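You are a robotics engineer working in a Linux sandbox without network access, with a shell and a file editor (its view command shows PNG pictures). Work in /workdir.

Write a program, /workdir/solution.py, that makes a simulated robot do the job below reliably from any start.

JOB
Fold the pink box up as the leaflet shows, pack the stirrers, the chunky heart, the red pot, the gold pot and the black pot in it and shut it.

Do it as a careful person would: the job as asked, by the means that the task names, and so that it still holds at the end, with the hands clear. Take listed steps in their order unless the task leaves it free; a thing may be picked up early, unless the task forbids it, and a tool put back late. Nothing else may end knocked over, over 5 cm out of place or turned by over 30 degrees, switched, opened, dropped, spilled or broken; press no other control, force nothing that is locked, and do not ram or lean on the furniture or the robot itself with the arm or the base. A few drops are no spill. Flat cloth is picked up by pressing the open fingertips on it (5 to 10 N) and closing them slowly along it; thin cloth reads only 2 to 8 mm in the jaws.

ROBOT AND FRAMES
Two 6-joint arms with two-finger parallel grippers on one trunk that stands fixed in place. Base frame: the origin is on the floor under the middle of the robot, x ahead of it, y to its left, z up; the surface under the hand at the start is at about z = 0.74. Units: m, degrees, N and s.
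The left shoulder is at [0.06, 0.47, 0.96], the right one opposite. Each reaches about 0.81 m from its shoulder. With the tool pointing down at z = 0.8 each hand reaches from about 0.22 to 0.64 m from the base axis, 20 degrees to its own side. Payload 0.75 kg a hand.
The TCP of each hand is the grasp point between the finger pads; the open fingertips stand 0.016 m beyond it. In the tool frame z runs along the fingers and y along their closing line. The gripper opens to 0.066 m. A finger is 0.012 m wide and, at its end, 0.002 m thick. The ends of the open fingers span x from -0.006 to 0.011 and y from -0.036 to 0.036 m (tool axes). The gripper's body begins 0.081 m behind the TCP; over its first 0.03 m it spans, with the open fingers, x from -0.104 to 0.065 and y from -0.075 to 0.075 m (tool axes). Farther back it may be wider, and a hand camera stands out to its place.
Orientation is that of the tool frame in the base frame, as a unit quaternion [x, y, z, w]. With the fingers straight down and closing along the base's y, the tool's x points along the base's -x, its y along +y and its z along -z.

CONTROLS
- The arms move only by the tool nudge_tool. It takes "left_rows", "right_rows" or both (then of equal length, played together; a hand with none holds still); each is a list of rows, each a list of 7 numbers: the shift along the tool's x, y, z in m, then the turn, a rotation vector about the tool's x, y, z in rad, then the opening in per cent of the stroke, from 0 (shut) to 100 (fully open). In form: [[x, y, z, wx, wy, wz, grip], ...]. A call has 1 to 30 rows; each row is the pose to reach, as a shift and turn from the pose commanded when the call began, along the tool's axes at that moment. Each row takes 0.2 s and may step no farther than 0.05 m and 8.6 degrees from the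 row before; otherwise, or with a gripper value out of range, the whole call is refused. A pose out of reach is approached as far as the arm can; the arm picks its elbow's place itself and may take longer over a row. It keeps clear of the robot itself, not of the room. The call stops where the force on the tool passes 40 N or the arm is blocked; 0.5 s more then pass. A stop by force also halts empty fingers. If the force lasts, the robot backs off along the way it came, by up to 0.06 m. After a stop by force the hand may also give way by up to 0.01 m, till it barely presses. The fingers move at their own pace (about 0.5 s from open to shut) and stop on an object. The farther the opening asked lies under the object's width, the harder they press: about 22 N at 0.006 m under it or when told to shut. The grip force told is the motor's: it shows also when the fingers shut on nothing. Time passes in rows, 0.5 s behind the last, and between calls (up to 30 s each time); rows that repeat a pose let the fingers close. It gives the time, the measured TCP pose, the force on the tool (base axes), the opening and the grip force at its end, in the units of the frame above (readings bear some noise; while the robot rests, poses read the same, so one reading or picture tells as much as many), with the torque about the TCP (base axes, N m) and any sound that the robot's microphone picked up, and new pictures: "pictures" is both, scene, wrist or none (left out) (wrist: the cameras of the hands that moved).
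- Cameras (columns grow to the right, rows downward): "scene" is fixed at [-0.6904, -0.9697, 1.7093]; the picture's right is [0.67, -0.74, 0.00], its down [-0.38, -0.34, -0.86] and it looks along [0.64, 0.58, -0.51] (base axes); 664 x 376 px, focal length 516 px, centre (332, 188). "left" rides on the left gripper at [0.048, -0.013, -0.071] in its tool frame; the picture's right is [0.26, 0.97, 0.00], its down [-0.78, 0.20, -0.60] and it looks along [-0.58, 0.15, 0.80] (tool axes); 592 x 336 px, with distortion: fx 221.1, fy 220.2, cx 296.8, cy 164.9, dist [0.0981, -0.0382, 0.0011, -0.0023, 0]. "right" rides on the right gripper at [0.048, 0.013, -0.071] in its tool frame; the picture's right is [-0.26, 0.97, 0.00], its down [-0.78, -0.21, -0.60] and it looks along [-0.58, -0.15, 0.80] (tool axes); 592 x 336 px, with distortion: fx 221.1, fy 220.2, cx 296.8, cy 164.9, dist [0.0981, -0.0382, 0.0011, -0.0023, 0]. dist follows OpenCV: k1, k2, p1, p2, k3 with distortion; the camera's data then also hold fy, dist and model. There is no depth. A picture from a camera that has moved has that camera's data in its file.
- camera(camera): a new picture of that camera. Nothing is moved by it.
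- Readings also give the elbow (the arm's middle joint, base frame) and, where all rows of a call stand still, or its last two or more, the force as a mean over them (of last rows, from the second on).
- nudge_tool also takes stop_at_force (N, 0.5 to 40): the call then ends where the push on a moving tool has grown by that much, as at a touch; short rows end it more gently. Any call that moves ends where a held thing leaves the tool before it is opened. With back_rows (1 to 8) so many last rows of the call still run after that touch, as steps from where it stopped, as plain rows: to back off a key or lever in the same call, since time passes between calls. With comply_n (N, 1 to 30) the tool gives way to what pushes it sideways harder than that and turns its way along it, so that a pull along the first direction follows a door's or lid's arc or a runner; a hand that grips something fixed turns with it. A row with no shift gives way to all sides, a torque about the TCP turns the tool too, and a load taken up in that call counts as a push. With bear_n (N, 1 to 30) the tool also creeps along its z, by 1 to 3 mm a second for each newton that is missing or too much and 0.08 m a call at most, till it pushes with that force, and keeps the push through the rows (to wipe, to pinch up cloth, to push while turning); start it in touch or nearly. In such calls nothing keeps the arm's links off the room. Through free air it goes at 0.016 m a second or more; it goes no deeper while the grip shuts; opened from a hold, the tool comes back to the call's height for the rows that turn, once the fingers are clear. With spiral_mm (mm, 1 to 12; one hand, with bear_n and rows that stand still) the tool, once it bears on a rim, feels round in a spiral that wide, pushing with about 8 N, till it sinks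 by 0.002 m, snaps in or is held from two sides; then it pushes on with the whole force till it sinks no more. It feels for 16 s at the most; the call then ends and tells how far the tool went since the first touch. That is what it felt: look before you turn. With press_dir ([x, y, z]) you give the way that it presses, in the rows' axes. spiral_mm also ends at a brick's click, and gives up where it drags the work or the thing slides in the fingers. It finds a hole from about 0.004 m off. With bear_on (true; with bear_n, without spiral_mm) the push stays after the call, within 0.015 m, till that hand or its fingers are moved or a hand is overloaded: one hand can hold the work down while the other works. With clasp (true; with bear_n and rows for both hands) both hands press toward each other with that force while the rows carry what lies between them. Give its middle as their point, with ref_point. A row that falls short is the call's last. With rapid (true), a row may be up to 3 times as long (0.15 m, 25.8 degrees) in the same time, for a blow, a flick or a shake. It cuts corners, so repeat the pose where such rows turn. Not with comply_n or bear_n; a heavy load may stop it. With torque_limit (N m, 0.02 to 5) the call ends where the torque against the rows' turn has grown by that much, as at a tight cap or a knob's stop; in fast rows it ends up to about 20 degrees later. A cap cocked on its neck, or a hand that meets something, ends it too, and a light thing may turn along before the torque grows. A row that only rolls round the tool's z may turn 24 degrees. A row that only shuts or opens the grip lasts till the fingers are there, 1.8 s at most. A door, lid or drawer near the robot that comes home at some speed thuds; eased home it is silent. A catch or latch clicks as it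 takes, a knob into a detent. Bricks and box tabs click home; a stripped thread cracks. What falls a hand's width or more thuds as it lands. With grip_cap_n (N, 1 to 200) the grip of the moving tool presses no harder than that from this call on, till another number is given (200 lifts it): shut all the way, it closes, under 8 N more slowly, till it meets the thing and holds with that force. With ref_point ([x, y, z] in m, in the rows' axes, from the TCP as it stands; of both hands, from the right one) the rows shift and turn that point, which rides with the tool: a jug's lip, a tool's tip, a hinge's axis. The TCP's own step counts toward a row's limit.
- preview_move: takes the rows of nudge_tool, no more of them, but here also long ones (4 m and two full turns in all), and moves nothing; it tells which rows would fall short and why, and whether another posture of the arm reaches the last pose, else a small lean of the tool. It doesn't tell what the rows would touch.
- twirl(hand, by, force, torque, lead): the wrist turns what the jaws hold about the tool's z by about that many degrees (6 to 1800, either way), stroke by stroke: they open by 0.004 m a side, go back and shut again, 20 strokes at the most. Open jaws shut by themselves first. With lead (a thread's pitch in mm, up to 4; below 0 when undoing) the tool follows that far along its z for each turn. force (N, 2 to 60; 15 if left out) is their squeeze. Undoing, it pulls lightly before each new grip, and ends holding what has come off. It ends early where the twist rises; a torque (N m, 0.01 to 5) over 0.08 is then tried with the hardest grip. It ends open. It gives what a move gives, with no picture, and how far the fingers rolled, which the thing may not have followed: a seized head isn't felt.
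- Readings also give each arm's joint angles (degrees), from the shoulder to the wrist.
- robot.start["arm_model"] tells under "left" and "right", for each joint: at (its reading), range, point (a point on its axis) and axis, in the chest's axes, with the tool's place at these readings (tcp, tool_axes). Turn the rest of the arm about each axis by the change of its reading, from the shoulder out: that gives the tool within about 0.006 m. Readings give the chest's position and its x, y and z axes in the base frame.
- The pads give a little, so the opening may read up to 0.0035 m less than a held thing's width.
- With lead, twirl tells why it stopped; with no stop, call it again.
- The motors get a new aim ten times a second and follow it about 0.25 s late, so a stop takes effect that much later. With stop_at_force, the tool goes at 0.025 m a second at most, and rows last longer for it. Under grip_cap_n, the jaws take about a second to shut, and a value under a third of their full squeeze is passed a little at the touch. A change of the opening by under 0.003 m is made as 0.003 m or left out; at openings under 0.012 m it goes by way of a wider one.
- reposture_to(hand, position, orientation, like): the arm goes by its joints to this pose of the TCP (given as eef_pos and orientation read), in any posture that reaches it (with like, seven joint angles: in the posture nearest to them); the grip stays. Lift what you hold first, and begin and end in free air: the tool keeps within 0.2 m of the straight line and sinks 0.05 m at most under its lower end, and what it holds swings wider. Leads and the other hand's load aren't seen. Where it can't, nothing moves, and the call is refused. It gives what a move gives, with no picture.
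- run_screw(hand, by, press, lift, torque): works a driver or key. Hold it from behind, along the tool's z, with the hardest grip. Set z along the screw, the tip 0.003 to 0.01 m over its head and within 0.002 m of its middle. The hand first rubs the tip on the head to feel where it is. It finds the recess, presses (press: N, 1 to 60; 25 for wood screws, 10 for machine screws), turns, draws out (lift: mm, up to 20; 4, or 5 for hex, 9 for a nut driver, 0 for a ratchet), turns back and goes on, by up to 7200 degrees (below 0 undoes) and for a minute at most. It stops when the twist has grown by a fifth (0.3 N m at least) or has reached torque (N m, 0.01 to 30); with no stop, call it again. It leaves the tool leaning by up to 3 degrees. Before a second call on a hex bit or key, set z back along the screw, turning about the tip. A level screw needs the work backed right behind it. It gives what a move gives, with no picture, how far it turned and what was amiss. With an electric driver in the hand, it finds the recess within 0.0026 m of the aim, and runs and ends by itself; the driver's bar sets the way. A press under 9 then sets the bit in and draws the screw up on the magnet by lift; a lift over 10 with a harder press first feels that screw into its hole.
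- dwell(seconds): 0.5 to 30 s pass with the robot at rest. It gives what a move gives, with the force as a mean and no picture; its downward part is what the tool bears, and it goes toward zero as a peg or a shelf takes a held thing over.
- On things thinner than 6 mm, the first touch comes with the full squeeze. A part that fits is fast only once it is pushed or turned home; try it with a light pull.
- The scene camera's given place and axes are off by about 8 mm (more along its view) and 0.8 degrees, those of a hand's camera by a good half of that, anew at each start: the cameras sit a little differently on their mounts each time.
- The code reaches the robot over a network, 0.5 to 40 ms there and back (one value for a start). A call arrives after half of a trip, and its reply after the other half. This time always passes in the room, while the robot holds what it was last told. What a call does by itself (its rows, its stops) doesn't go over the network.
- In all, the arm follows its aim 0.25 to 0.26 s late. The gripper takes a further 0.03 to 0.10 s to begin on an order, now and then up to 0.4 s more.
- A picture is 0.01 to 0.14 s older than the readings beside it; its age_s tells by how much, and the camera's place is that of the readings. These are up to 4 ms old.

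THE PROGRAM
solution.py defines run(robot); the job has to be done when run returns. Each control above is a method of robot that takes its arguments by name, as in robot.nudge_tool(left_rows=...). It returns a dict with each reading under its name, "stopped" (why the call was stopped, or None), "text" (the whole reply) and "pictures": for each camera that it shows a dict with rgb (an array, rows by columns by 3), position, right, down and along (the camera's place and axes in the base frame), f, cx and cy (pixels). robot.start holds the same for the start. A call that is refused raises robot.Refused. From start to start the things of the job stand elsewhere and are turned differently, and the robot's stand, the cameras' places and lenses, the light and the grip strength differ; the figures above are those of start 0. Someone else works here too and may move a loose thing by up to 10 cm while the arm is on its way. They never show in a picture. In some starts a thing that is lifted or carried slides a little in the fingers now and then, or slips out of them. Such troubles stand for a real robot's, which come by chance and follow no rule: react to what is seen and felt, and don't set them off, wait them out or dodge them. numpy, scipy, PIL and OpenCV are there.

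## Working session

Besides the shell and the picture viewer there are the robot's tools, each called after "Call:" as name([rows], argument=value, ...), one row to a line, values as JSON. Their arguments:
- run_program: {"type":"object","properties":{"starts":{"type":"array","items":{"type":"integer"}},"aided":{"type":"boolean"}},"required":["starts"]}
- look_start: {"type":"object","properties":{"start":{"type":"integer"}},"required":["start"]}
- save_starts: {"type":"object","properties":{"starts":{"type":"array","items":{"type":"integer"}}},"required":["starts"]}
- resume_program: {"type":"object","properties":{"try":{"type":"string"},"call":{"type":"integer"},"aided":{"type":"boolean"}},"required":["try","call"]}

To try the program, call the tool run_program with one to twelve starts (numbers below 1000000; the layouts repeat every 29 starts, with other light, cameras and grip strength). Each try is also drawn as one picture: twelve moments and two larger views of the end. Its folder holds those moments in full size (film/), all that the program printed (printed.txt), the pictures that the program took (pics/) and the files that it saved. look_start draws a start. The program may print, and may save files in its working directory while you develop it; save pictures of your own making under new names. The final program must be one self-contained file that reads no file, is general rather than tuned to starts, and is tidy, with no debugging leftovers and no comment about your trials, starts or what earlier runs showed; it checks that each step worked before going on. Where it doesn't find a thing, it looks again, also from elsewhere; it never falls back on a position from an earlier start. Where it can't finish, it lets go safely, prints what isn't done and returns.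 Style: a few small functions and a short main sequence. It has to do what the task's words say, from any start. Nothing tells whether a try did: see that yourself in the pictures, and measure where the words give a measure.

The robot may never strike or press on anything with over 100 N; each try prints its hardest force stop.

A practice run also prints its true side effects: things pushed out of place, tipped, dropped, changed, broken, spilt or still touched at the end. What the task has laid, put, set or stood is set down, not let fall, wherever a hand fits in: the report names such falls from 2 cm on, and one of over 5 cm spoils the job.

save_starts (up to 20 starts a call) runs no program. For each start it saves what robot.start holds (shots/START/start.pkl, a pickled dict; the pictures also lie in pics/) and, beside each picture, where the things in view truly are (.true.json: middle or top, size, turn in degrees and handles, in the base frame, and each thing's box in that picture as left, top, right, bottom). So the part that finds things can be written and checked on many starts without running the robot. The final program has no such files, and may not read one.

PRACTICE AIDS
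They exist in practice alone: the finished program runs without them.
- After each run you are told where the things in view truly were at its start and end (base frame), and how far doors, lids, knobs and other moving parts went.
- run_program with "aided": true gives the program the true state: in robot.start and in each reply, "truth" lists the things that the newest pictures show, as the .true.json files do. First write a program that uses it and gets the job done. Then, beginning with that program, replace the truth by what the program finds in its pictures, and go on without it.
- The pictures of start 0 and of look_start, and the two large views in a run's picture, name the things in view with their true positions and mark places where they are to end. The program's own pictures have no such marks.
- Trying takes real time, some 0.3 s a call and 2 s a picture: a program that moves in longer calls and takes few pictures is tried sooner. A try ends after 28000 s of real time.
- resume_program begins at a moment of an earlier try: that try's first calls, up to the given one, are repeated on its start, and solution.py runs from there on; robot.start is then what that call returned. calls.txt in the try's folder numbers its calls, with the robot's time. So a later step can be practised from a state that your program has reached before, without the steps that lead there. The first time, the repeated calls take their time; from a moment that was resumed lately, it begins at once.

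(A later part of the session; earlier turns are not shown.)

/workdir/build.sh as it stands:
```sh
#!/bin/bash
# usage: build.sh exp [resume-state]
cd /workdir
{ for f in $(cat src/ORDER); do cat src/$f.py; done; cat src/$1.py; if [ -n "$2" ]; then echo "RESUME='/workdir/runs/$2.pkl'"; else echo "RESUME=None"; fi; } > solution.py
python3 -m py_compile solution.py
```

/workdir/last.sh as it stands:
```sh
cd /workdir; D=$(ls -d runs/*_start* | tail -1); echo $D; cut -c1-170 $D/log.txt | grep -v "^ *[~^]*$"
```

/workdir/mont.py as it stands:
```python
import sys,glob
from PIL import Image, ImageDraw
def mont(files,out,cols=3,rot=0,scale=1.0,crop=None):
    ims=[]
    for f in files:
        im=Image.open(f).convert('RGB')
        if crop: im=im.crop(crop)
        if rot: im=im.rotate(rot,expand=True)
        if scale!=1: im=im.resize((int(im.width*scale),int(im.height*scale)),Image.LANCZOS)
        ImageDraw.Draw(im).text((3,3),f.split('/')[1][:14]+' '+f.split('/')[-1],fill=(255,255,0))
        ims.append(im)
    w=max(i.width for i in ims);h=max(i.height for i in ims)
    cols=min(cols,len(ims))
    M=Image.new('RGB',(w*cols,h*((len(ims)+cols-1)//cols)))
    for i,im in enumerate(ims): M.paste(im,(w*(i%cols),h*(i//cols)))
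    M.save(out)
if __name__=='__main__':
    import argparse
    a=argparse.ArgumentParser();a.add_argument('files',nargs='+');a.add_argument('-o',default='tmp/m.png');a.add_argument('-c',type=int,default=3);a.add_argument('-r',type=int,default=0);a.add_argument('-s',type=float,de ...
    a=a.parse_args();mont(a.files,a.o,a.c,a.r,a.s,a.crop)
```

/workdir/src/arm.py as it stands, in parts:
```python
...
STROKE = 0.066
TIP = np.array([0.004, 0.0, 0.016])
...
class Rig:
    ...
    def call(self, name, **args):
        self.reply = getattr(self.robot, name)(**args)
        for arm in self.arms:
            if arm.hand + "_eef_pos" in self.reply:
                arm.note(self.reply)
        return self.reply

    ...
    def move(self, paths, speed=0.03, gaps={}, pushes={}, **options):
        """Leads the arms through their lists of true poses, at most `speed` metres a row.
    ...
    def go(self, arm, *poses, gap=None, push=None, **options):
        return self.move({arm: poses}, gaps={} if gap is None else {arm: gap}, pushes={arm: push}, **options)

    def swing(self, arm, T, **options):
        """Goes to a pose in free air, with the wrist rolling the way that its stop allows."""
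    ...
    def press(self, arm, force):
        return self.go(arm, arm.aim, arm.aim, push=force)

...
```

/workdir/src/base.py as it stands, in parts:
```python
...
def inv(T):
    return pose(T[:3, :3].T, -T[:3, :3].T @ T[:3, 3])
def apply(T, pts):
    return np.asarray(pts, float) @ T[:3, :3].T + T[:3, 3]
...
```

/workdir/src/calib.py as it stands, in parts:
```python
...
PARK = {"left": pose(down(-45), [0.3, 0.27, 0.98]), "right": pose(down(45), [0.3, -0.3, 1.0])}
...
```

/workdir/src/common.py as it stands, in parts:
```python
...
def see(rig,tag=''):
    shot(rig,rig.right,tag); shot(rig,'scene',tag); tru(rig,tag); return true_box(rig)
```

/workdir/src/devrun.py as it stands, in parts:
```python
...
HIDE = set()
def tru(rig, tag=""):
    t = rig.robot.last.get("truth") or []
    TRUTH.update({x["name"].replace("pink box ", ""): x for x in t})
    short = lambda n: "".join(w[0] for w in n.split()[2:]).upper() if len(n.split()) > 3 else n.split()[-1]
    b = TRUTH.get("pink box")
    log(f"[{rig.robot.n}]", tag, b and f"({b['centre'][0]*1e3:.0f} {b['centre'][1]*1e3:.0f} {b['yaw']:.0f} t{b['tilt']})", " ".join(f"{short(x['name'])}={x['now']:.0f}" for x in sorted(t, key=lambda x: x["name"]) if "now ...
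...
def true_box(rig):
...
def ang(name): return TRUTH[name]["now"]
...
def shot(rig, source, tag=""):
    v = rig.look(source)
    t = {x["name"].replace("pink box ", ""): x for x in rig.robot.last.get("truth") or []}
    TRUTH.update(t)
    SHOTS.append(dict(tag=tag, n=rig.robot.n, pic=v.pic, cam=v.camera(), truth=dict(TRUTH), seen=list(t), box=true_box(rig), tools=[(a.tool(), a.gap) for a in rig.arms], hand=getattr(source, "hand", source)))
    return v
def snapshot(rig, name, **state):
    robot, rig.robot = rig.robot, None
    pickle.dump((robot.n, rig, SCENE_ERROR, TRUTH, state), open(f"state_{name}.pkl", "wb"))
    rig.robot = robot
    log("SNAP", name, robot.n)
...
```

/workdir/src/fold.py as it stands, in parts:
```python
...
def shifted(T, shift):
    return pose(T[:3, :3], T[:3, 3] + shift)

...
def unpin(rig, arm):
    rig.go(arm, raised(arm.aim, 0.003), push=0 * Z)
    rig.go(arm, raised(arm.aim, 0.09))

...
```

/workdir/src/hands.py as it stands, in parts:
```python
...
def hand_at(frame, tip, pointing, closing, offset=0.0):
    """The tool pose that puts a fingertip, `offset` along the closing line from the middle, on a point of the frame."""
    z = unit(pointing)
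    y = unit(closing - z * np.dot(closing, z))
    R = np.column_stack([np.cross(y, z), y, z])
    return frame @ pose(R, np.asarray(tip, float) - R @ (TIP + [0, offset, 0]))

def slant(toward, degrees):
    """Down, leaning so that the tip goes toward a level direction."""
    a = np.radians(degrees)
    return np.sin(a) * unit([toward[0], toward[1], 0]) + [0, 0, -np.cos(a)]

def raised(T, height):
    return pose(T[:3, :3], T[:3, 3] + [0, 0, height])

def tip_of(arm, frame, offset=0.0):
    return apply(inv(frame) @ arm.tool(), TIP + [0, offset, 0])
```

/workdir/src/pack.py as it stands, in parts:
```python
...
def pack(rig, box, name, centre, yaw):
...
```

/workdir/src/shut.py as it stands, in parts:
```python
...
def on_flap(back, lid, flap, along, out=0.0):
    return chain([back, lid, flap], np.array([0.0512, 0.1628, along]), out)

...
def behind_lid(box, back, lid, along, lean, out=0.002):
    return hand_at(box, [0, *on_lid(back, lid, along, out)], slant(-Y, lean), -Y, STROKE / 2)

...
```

```bash
cd /workdir && bash last.sh | grep -v "put\|\] [a-z]* pot"; D=$(ls -d runs/*_start* | tail -1); python3 mont.py $(ls $D/pics/*left.png | tail -11 | sed -n '1p;3p;5p;7p;9p;11p') -c 3 -r 180 -s 0.9
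```

```text
runs/060_start20
[509] stirrers 0.0189 [ 30.  42.  85.  22.  44. -77.] (379 -69 179 t0) LF=55
stirrers [51.  4. 11.] 0
[521] chunky heart 0.0468 [ 37.  61.  51. -31.  65.  96.] (379 -69 179 t0) LF=55
chunky heart [-51.  44.  12.] 0
red pot [13. 46. 18.] 0
gold pot [-49. -25.  18.] 0
black pot [  9. -22.  18.] 0
SNAP packed 564
[571] behind (380 -71 179 t0) LF=55
[572] (36.0, 0, 0.15, 60) [ 5.9 -1.8 -7. ] [0.0001 0.2504 0.1174] (380 -72 179 t0) LF=55
[573] (55, 0, 0.14, 58) [ 2.6 -1.5 -7.4] [0.0008 0.1983 0.1563] (380 -72 179 t0) LF=55
[574] (75, 3, 0.13, 52) [-0.3 -2.3 -6.9] [-0.0009  0.129   0.1775] (380 -72 179 t0) lid=4 LF=55
[575] (88, 12, 0.125, 50) [-8.2 -4.9  0.5] [-0.0021  0.0689  0.1762] (380 -72 179 t0) BW=90 lid=8 LF=55
[576] (89, 20, 0.113, 48) [-7.8 -6.3  1.8] [-0.0031  0.0535  0.1612] (380 -72 179 t0) BW=90 lid=16 LF=55
[577] (89, 30, 0.1, 47) [-7.7 -5.8  3. ] [-0.0023  0.0406  0.144 ] (380 -72 179 t0) BW=90 lid=26 LF=55
[578] (89, 45, 0.066, 40) [-7.5 -6.5  4. ] [-0.0025  0.0427  0.105 ] (380 -73 179 t0) BW=90 lid=39
[579] (89, 52, 0.058, 37) [-6.1 -6.2  5. ] [-0.0029  0.0426  0.0945] (380 -73 179 t0) BW=90 lid=46
[580] (89, 62, 0.06, 35) [-6.9 -5.3  5.1] [-0.003   0.0361  0.0867] (380 -73 179 t0) BW=90 lid=56 LF=54
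[581] (89, 69, 0.06, 32) [-6.7 -5.5  4.5] [-0.003   0.032   0.0802] (380 -73 179 t0) BW=90 lid=63 LF=54
[584] [-6.2 -5.8  4. ] (380 -73 179 t0) BW=90 lid=63 LF=54
[586] horn [-0.     -0.1112  0.0775] (380 -72 179 t0) BW=90 lid=63 LF=54
[588] horn [-0.0004 -0.102   0.0723] (380 -72 179 t0) BW=90 lid=63 LF=59
[590] horn [-0.0016 -0.0937  0.0637] (381 -72 178 t0) BW=90 lid=63 LF=77
[592] horn [-0.0024 -0.0799  0.0569] (381 -72 178 t0) BW=90 lid=62 LF=99
[594] l 77 [-8.5 11.3  0.2] [-8.5 -9.7 10.8] (381 -72 178 t0) BW=90 lid=65 LF=101
[596] l 83 [-2.6  8.1 -1.8] [ -9.7 -11.8  15.9] (385 -69 178 t0) BW=90 lid=65 LF=102
[598] l 88 [-1.2  8.4 -2.1] [-11.6 -12.7  20.9] (386 -66 178 t0) BW=90 lid=66 LF=104
[600] left off (385 -64 179 t0) BW=87 lid=78 LF=87
[603] pressed (385 -65 179 t0) BW=87 lid=89 LF=32
[605] held (385 -65 179 t0) BW=90 lid=89
[610] free (385 -65 179 t0) BW=83 lid=64 LF=17
[614] shut (385 -65 179 t0) BW=50 lid=53 LF=18
real 74 cpu 2
```

View /workdir/tmp/m.png

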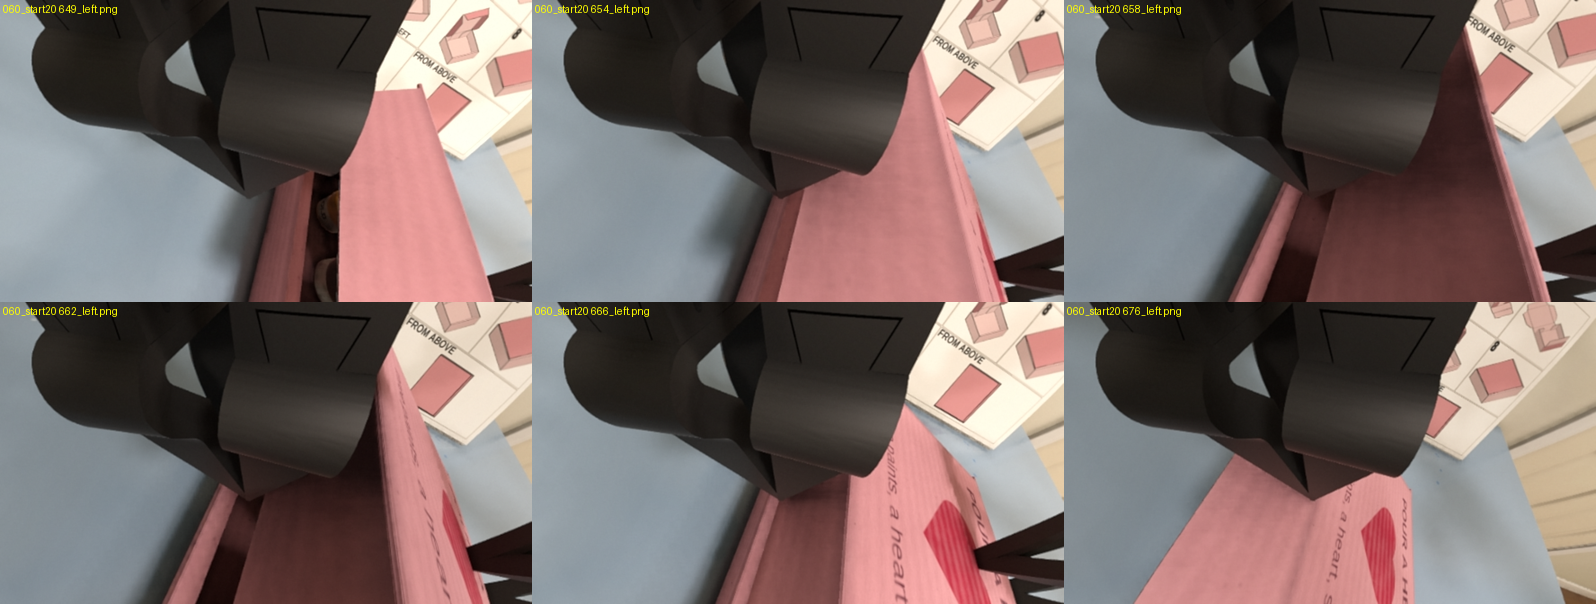

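```bash
cd /workdir && cat > src/e26.py <<'E'
def shut(rig,box):
    L,R=rig.arms
    def horn(y,z,lean=42): return hand_at(box,[0,y-0.002,z],slant(Y,lean),-Y)
    b=ang('back wall')
    rig.swing(L,horn(-0.12,0.1),gap=0)
    rig.go(L,horn(-0.11,0.042)); rig.go(L,horn(-0.092,0.042),speed=0.005)
    rig.swing(R,hand_at(box,[0.03,0.3,0.22],slant(-Y,20),X))
    rig.swing(R,behind_lid(box,b,0,0.2,60,0.02),gap=STROKE)
    rig.go(R,behind_lid(box,b,0,0.15,60,0.02)); shot(rig,'scene'); tru(rig,'behind'); box=true_box(rig)
    rig.go(R,*[behind_lid(box,*p) for p in ((b,0,.15,60),(55,0,.14,58),(75,3,.13,52),(88,12,.125,50),(89,20,.113,48),(89,30,.1,47),(89,45,.066,40),(89,52,.058,37),(89,62,.06,35),(89,67,.06,33))],speed=0.005)
    rig.go(L,horn(-0.13,0.06),horn(-0.13,0.12)); shot(rig,L); shot(rig,'scene'); tru(rig,f'{R.force}')
    snapshot(rig,'half',box=box)
    box=true_box(rig); l,f0=ang('lid'),ang('lid flap')
    def at(l,f,d,more=0): return horn(*on_flap(90,l,f,d,0.0012+more))
    rig.go(L,at(l,f0,0.032,0.012))
    for f,d in ((f0,.032),(70,.029),(85,.027),(104,.025)):
        rig.go(L,at(l,f,d),speed=0.004,push=box[:3,:3]@Y*(f-f0)*0.12); shot(rig,L); tru(rig,f'f {f} {tip_of(L,box)} {apply(inv(box)@L.aim,TIP)}')
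    for l2,lean in ((70,30),(75,28),(79,27)):
        rig.move({L:[at(l2,103,0.025)],R:[behind_lid(box,89,l2+3,.06,lean)]},speed=0.003); shot(rig,L); tru(rig,f'l {l2} {tip_of(L,box)} {L.force} {R.force}')
    rig.go(L,horn(-0.095,0.067),push=0*Z,speed=0.005); shot(rig,L); tru(rig,'left off')
    if ang('lid flap')<90: return
    rig.go(L,horn(-0.095,0.105),horn(-0.06,0.1))
    rig.go(L,horn(-0.06,0.054),speed=0.004,push=-5*Z); shot(rig,L); tru(rig,'pressed')
    rig.press(L,-10*Z); rig.call('dwell',seconds=9); tru(rig,'held')
    rig.go(R,shifted(R.aim,box[:3,:3]@[0,0.006,0.006]),raised(R.aim,0.1)); rig.go(R,PARK['right'])
    unpin(rig,L); shot(rig,L); tru(rig,'free'); rig.go(L,PARK['left']); rig.call('dwell',seconds=20)
    box=see(rig,'shut')
def experiment(rig, box=None):
    L,R=rig.arms
    HIDE.update('LFE RFE LS RS FW IW WT LBE RBE LLW RLW'.split())
    L.unsure=R.unsure=True
    shut(rig,see(rig,'resumed'))
E
./build.sh e26 060_start20/state_packed
```

```text
(no output)
```

Call:
resume_program(try="060_start20", call=564, aided=true)

```text
start 20: the program ran to its end; ended at 1137 s after 48 calls; force stops 0; side effects: none; picture: runs/061_start20/film.png
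truly, at the start (base frame, m): pink box middle [0.382, -0.135, 0.741], turned 173.0 degrees; stirrers middle [0.476, 0.175, 0.748], turned -93.0 degrees; pink box inside top [0.382, -0.137, 0.743], turned 173.0 degrees; chunky heart middle [0.579, 0.203, 0.749], turned -89.0 degrees; red pot middle [0.386, 0.18, 0.755], turned -136.0 degrees; gold pot middle [0.303, 0.199, 0.755], turned -81.0 degrees; black pot middle [0.461, 0.333, 0.755], turned 150.0 degrees; pink box right front ear middle [0.276, -0.008, 0.741], turned to -0.0 degrees (shut 90.0, open 0.0); pink box right side middle [0.261, -0.12, 0.741], turned to 0.0 degrees (shut 90.0, open 0.0); pink box front wall middle [0.397, -0.024, 0.741], turned to -0.0 degrees (shut 90.0, open 0.0); pink box wall top middle [0.4, 0.005, 0.741], turned to -0.0 degrees (shut 90.0, open 0.0); pink box inner wall middle [0.404, 0.033, 0.741], turned to -0.0 degrees (shut 90.0, open 0.0); pink box right back ear middle [0.247, -0.23, 0.741], turned to 0.0 degrees (shut 90.0, open 0.0); pink box back wall middle [0.368, -0.246, 0.741], turned to -0.0 degrees (shut 90.0, open 0.0); pink box left front ear middle [0.518, -0.039, 0.741], turned to -0.0 degrees (shut 90.0, open 0.0); pink box left side middle [0.504, -0.15, 0.741], turned to 0.0 degrees (shut 90.0, open 0.0)
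truly, at the end (base frame, m): pink box inside top [0.386, -0.077, 0.743], turned 177.0 degrees; pink box back wall middle [0.382, -0.163, 0.767], turned to 87.7 degrees (shut 90.0, open 0.0); pink box lid middle [0.385, -0.082, 0.789], turned to 94.6 degrees (shut 90.0, open 0.0); pink box right lid wing middle [0.294, -0.075, 0.769], turned to 91.1 degrees (shut 90.0, open 0.0); pink box right side middle [0.289, -0.071, 0.767], turned to 89.6 degrees (shut 90.0, open 0.0); pink box wall top middle [0.39, 0.008, 0.793], turned to 89.8 degrees (shut 90.0, open 0.0); pink box front wall middle [0.39, 0.011, 0.767], turned to 89.4 degrees (shut 90.0, open 0.0); pink box inner wall middle [0.39, 0.004, 0.767], turned to 89.4 degrees (shut 90.0, open 0.0); pink box lid flap middle [0.389, 0.0, 0.765], turned to 85.1 degrees (shut 90.0, open 0.0); pink box left side middle [0.482, -0.08, 0.767], turned to 89.6 degrees (shut 90.0, open 0.0)
truly, parts that move: pink box right front ear turns from 90 (shut) to 0 (open) degrees: -0 at the start, -0 to 89.6 on the way, 89.6 at the end; pink box right side turns from 90 (shut) to 0 (open) degrees: 0 at the start, 0 to 89.6 on the way, 89.6 at the end; pink box front wall turns from 90 (shut) to 0 (open) degrees: -0 at the start, -0 to 89.5 on the way, 89.4 at the end; pink box wall top turns from 90 (shut) to 0 (open) degrees: -0 at the start, -0 to 92.4 on the way, 89.8 at the end; pink box inner wall turns from 90 (shut) to 0 (open) degrees: -0 at the start, -0 to 89.4 on the way, 89.4 at the end; pink box right back ear turns from 90 (shut) to 0 (open) degrees: 0 at the start, 0 to 90.2 on the way, 89.5 at the end; pink box back wall turns from 90 (shut) to 0 (open) degrees: -0 at the start, -0 to 90.5 on the way, 87.7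 at the end; pink box left front ear turns from 90 (shut) to 0 (open) degrees: -0 at the start, -0 to -0 on the way, -0 at the end
```

```bash
cd /workdir && bash last.sh; D=$(ls -d runs/*_start* | tail -1); python3 mont.py $(ls $D/pics/*left.png | sed -n '1p;5p;8p;9p;11p') $D/film/11* -c 3 -r 180 -s 0.9
```

```text
runs/061_start20
[566] resumed (383 -73 178 t0) BW=35 LF=55
[575] behind (384 -74 178 t0) LF=55
[581] [-4.8 -4.6  5. ] (384 -75 178 t0) BW=90 lid=61 LF=54
SNAP half 581
[584] f 54.5 [-0.0001 -0.0872  0.1204] [-0.     -0.0873  0.1187] (384 -75 178 t0) BW=90 lid=61 LF=54
[586] f 70 [-0.0022 -0.0811  0.1167] [-0.     -0.0806  0.1133] (384 -75 178 t0) BW=90 lid=61 LF=66
[588] f 85 [-0.0024 -0.0764  0.1117] [-0.     -0.074   0.1097] (384 -75 178 t0) BW=90 lid=62 LF=83
[590] f 104 [-0.0053 -0.0678  0.1115] [-0.     -0.0655  0.1076] (386 -75 177 t0) BW=86 lid=67 LF=93
[592] l 70 [-0.0024 -0.0715  0.0881] [0.1 3.1 4. ] [-6.8 -7.9  4.4] (386 -77 177 t0) BW=85 lid=73 LF=97
[594] l 75 [-0.0018 -0.0734  0.0737] [2.7 1.1 4. ] [-8.2 -9.4  5. ] (387 -77 177 t0) BW=86 lid=77 LF=100
[596] l 79 [-0.0017 -0.0734  0.0627] [1.8 1.  4.2] [-6.8 -9.3  6.7] (387 -78 177 t0) BW=86 lid=81 LF=103
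[598] left off (386 -77 177 t0) BW=86 lid=82 LF=92
[601] pressed (386 -76 177 t0) BW=88 lid=94 LF=86
[603] held (386 -75 177 t0) BW=88 lid=94 LF=86
[608] free (386 -75 177 t0) BW=88 lid=95 LF=85
[612] shut (386 -75 177 t0) BW=88 lid=95 LF=85
real 41 cpu 2
```

View /workdir/tmp/m.png

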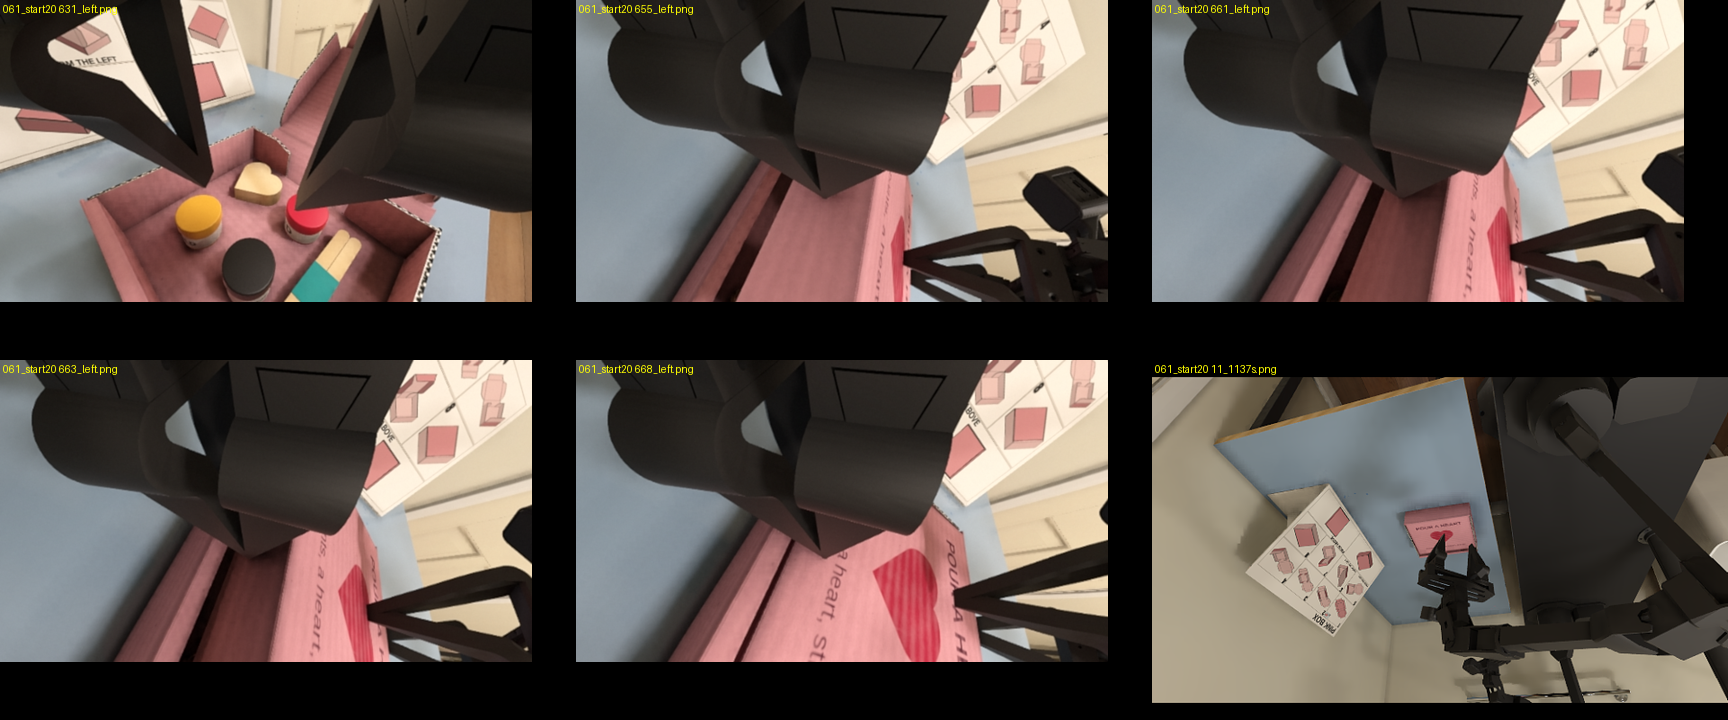

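```bash
cd /workdir
python3 mont.py $(ls runs/054_start20/pics/*right.png | sed -n '1p;3p;5p;7p;9p;11p;13p') $(ls runs/034_start20/pics/*right.png | sed -n '1p;3p') -c 3 -r 180 -s 0.9
```

```text
(no output)
```

View /workdir/tmp/m.png

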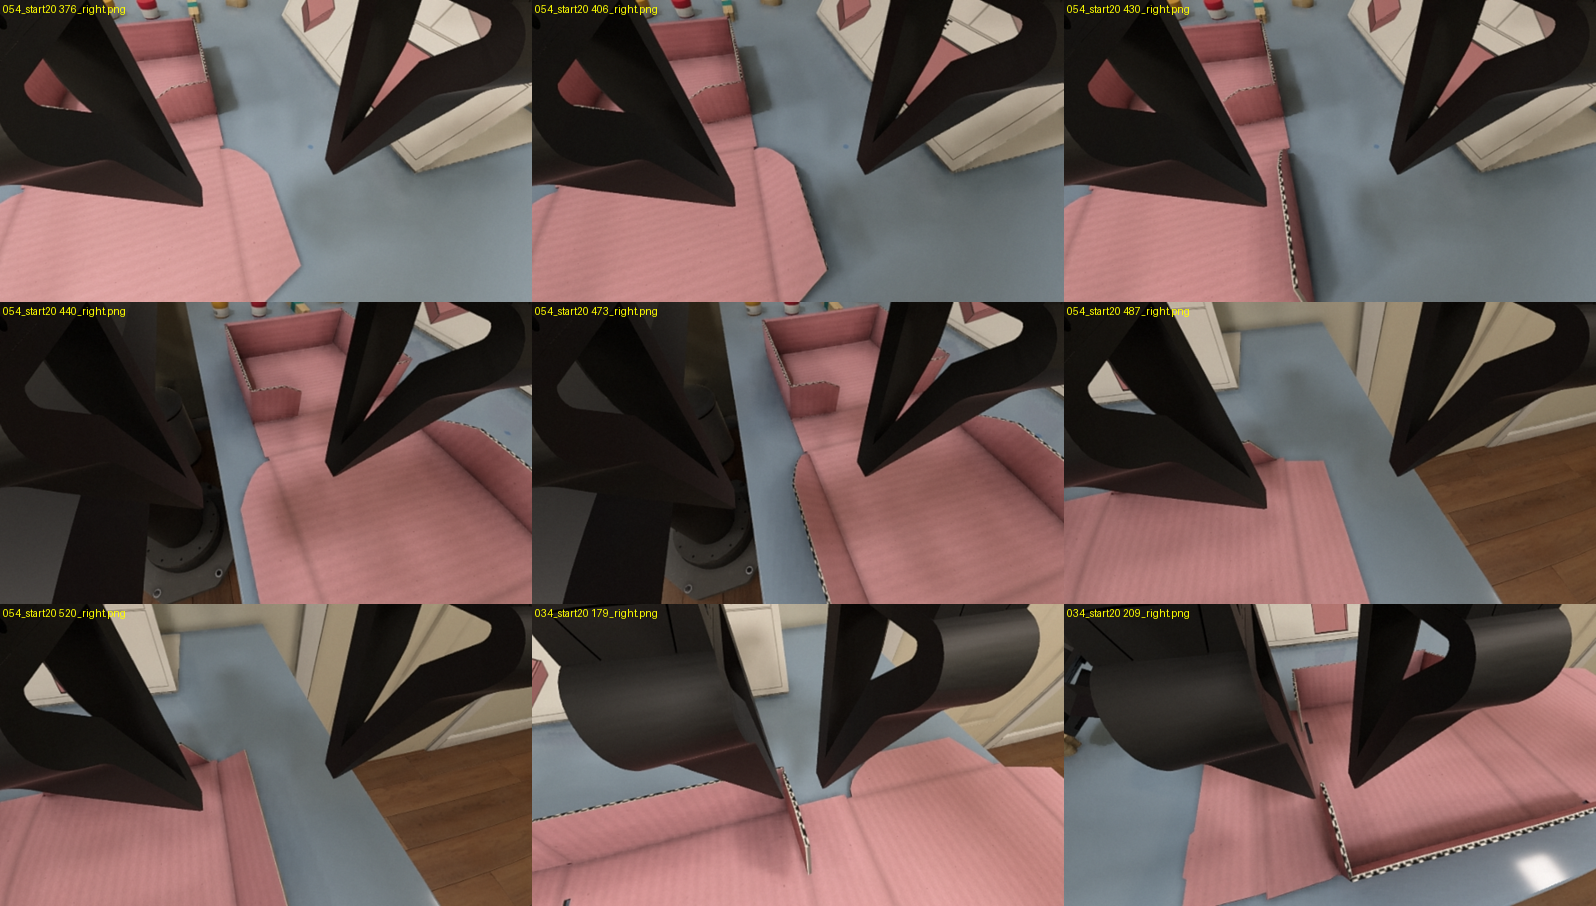

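```bash
cd /workdir; ls; wc -l src/*.py
```

```text
__pycache__
base_torque.py
build.sh
clear.py
dev.py
fit0.py
fit1.py
fit2.py
fit3.py
fit4.py
fit5.py
fit6.py
fit7.py
hist.py
last.sh
mont.py
pics
runs
shots
solution.py
src
start0
tmp
  207 src/arm.py
   70 src/base.py
  193 src/calib.py
   25 src/cam.py
   13 src/common.py
   85 src/devrun.py
   37 src/e1.py
   34 src/e10.py
   18 src/e11.py
   15 src/e12.py
   35 src/e13.py
   39 src/e14.py
   19 src/e15.py
   27 src/e16.py
   18 src/e17.py
    5 src/e18.py
   16 src/e19.py
   28 src/e2.py
   24 src/e20.py
   19 src/e21.py
   16 src/e22.py
    7 src/e23.py
   14 src/e24.py
   12 src/e25.py
   32 src/e26.py
    7 src/e3.py
   29 src/e4.py
   18 src/e5.py
   21 src/e6.py
   22 src/e7.py
   23 src/e8.py
   14 src/e9.py
  157 src/fold.py
   19 src/hands.py
   36 src/pack.py
   35 src/shut.py
 1389 total
```

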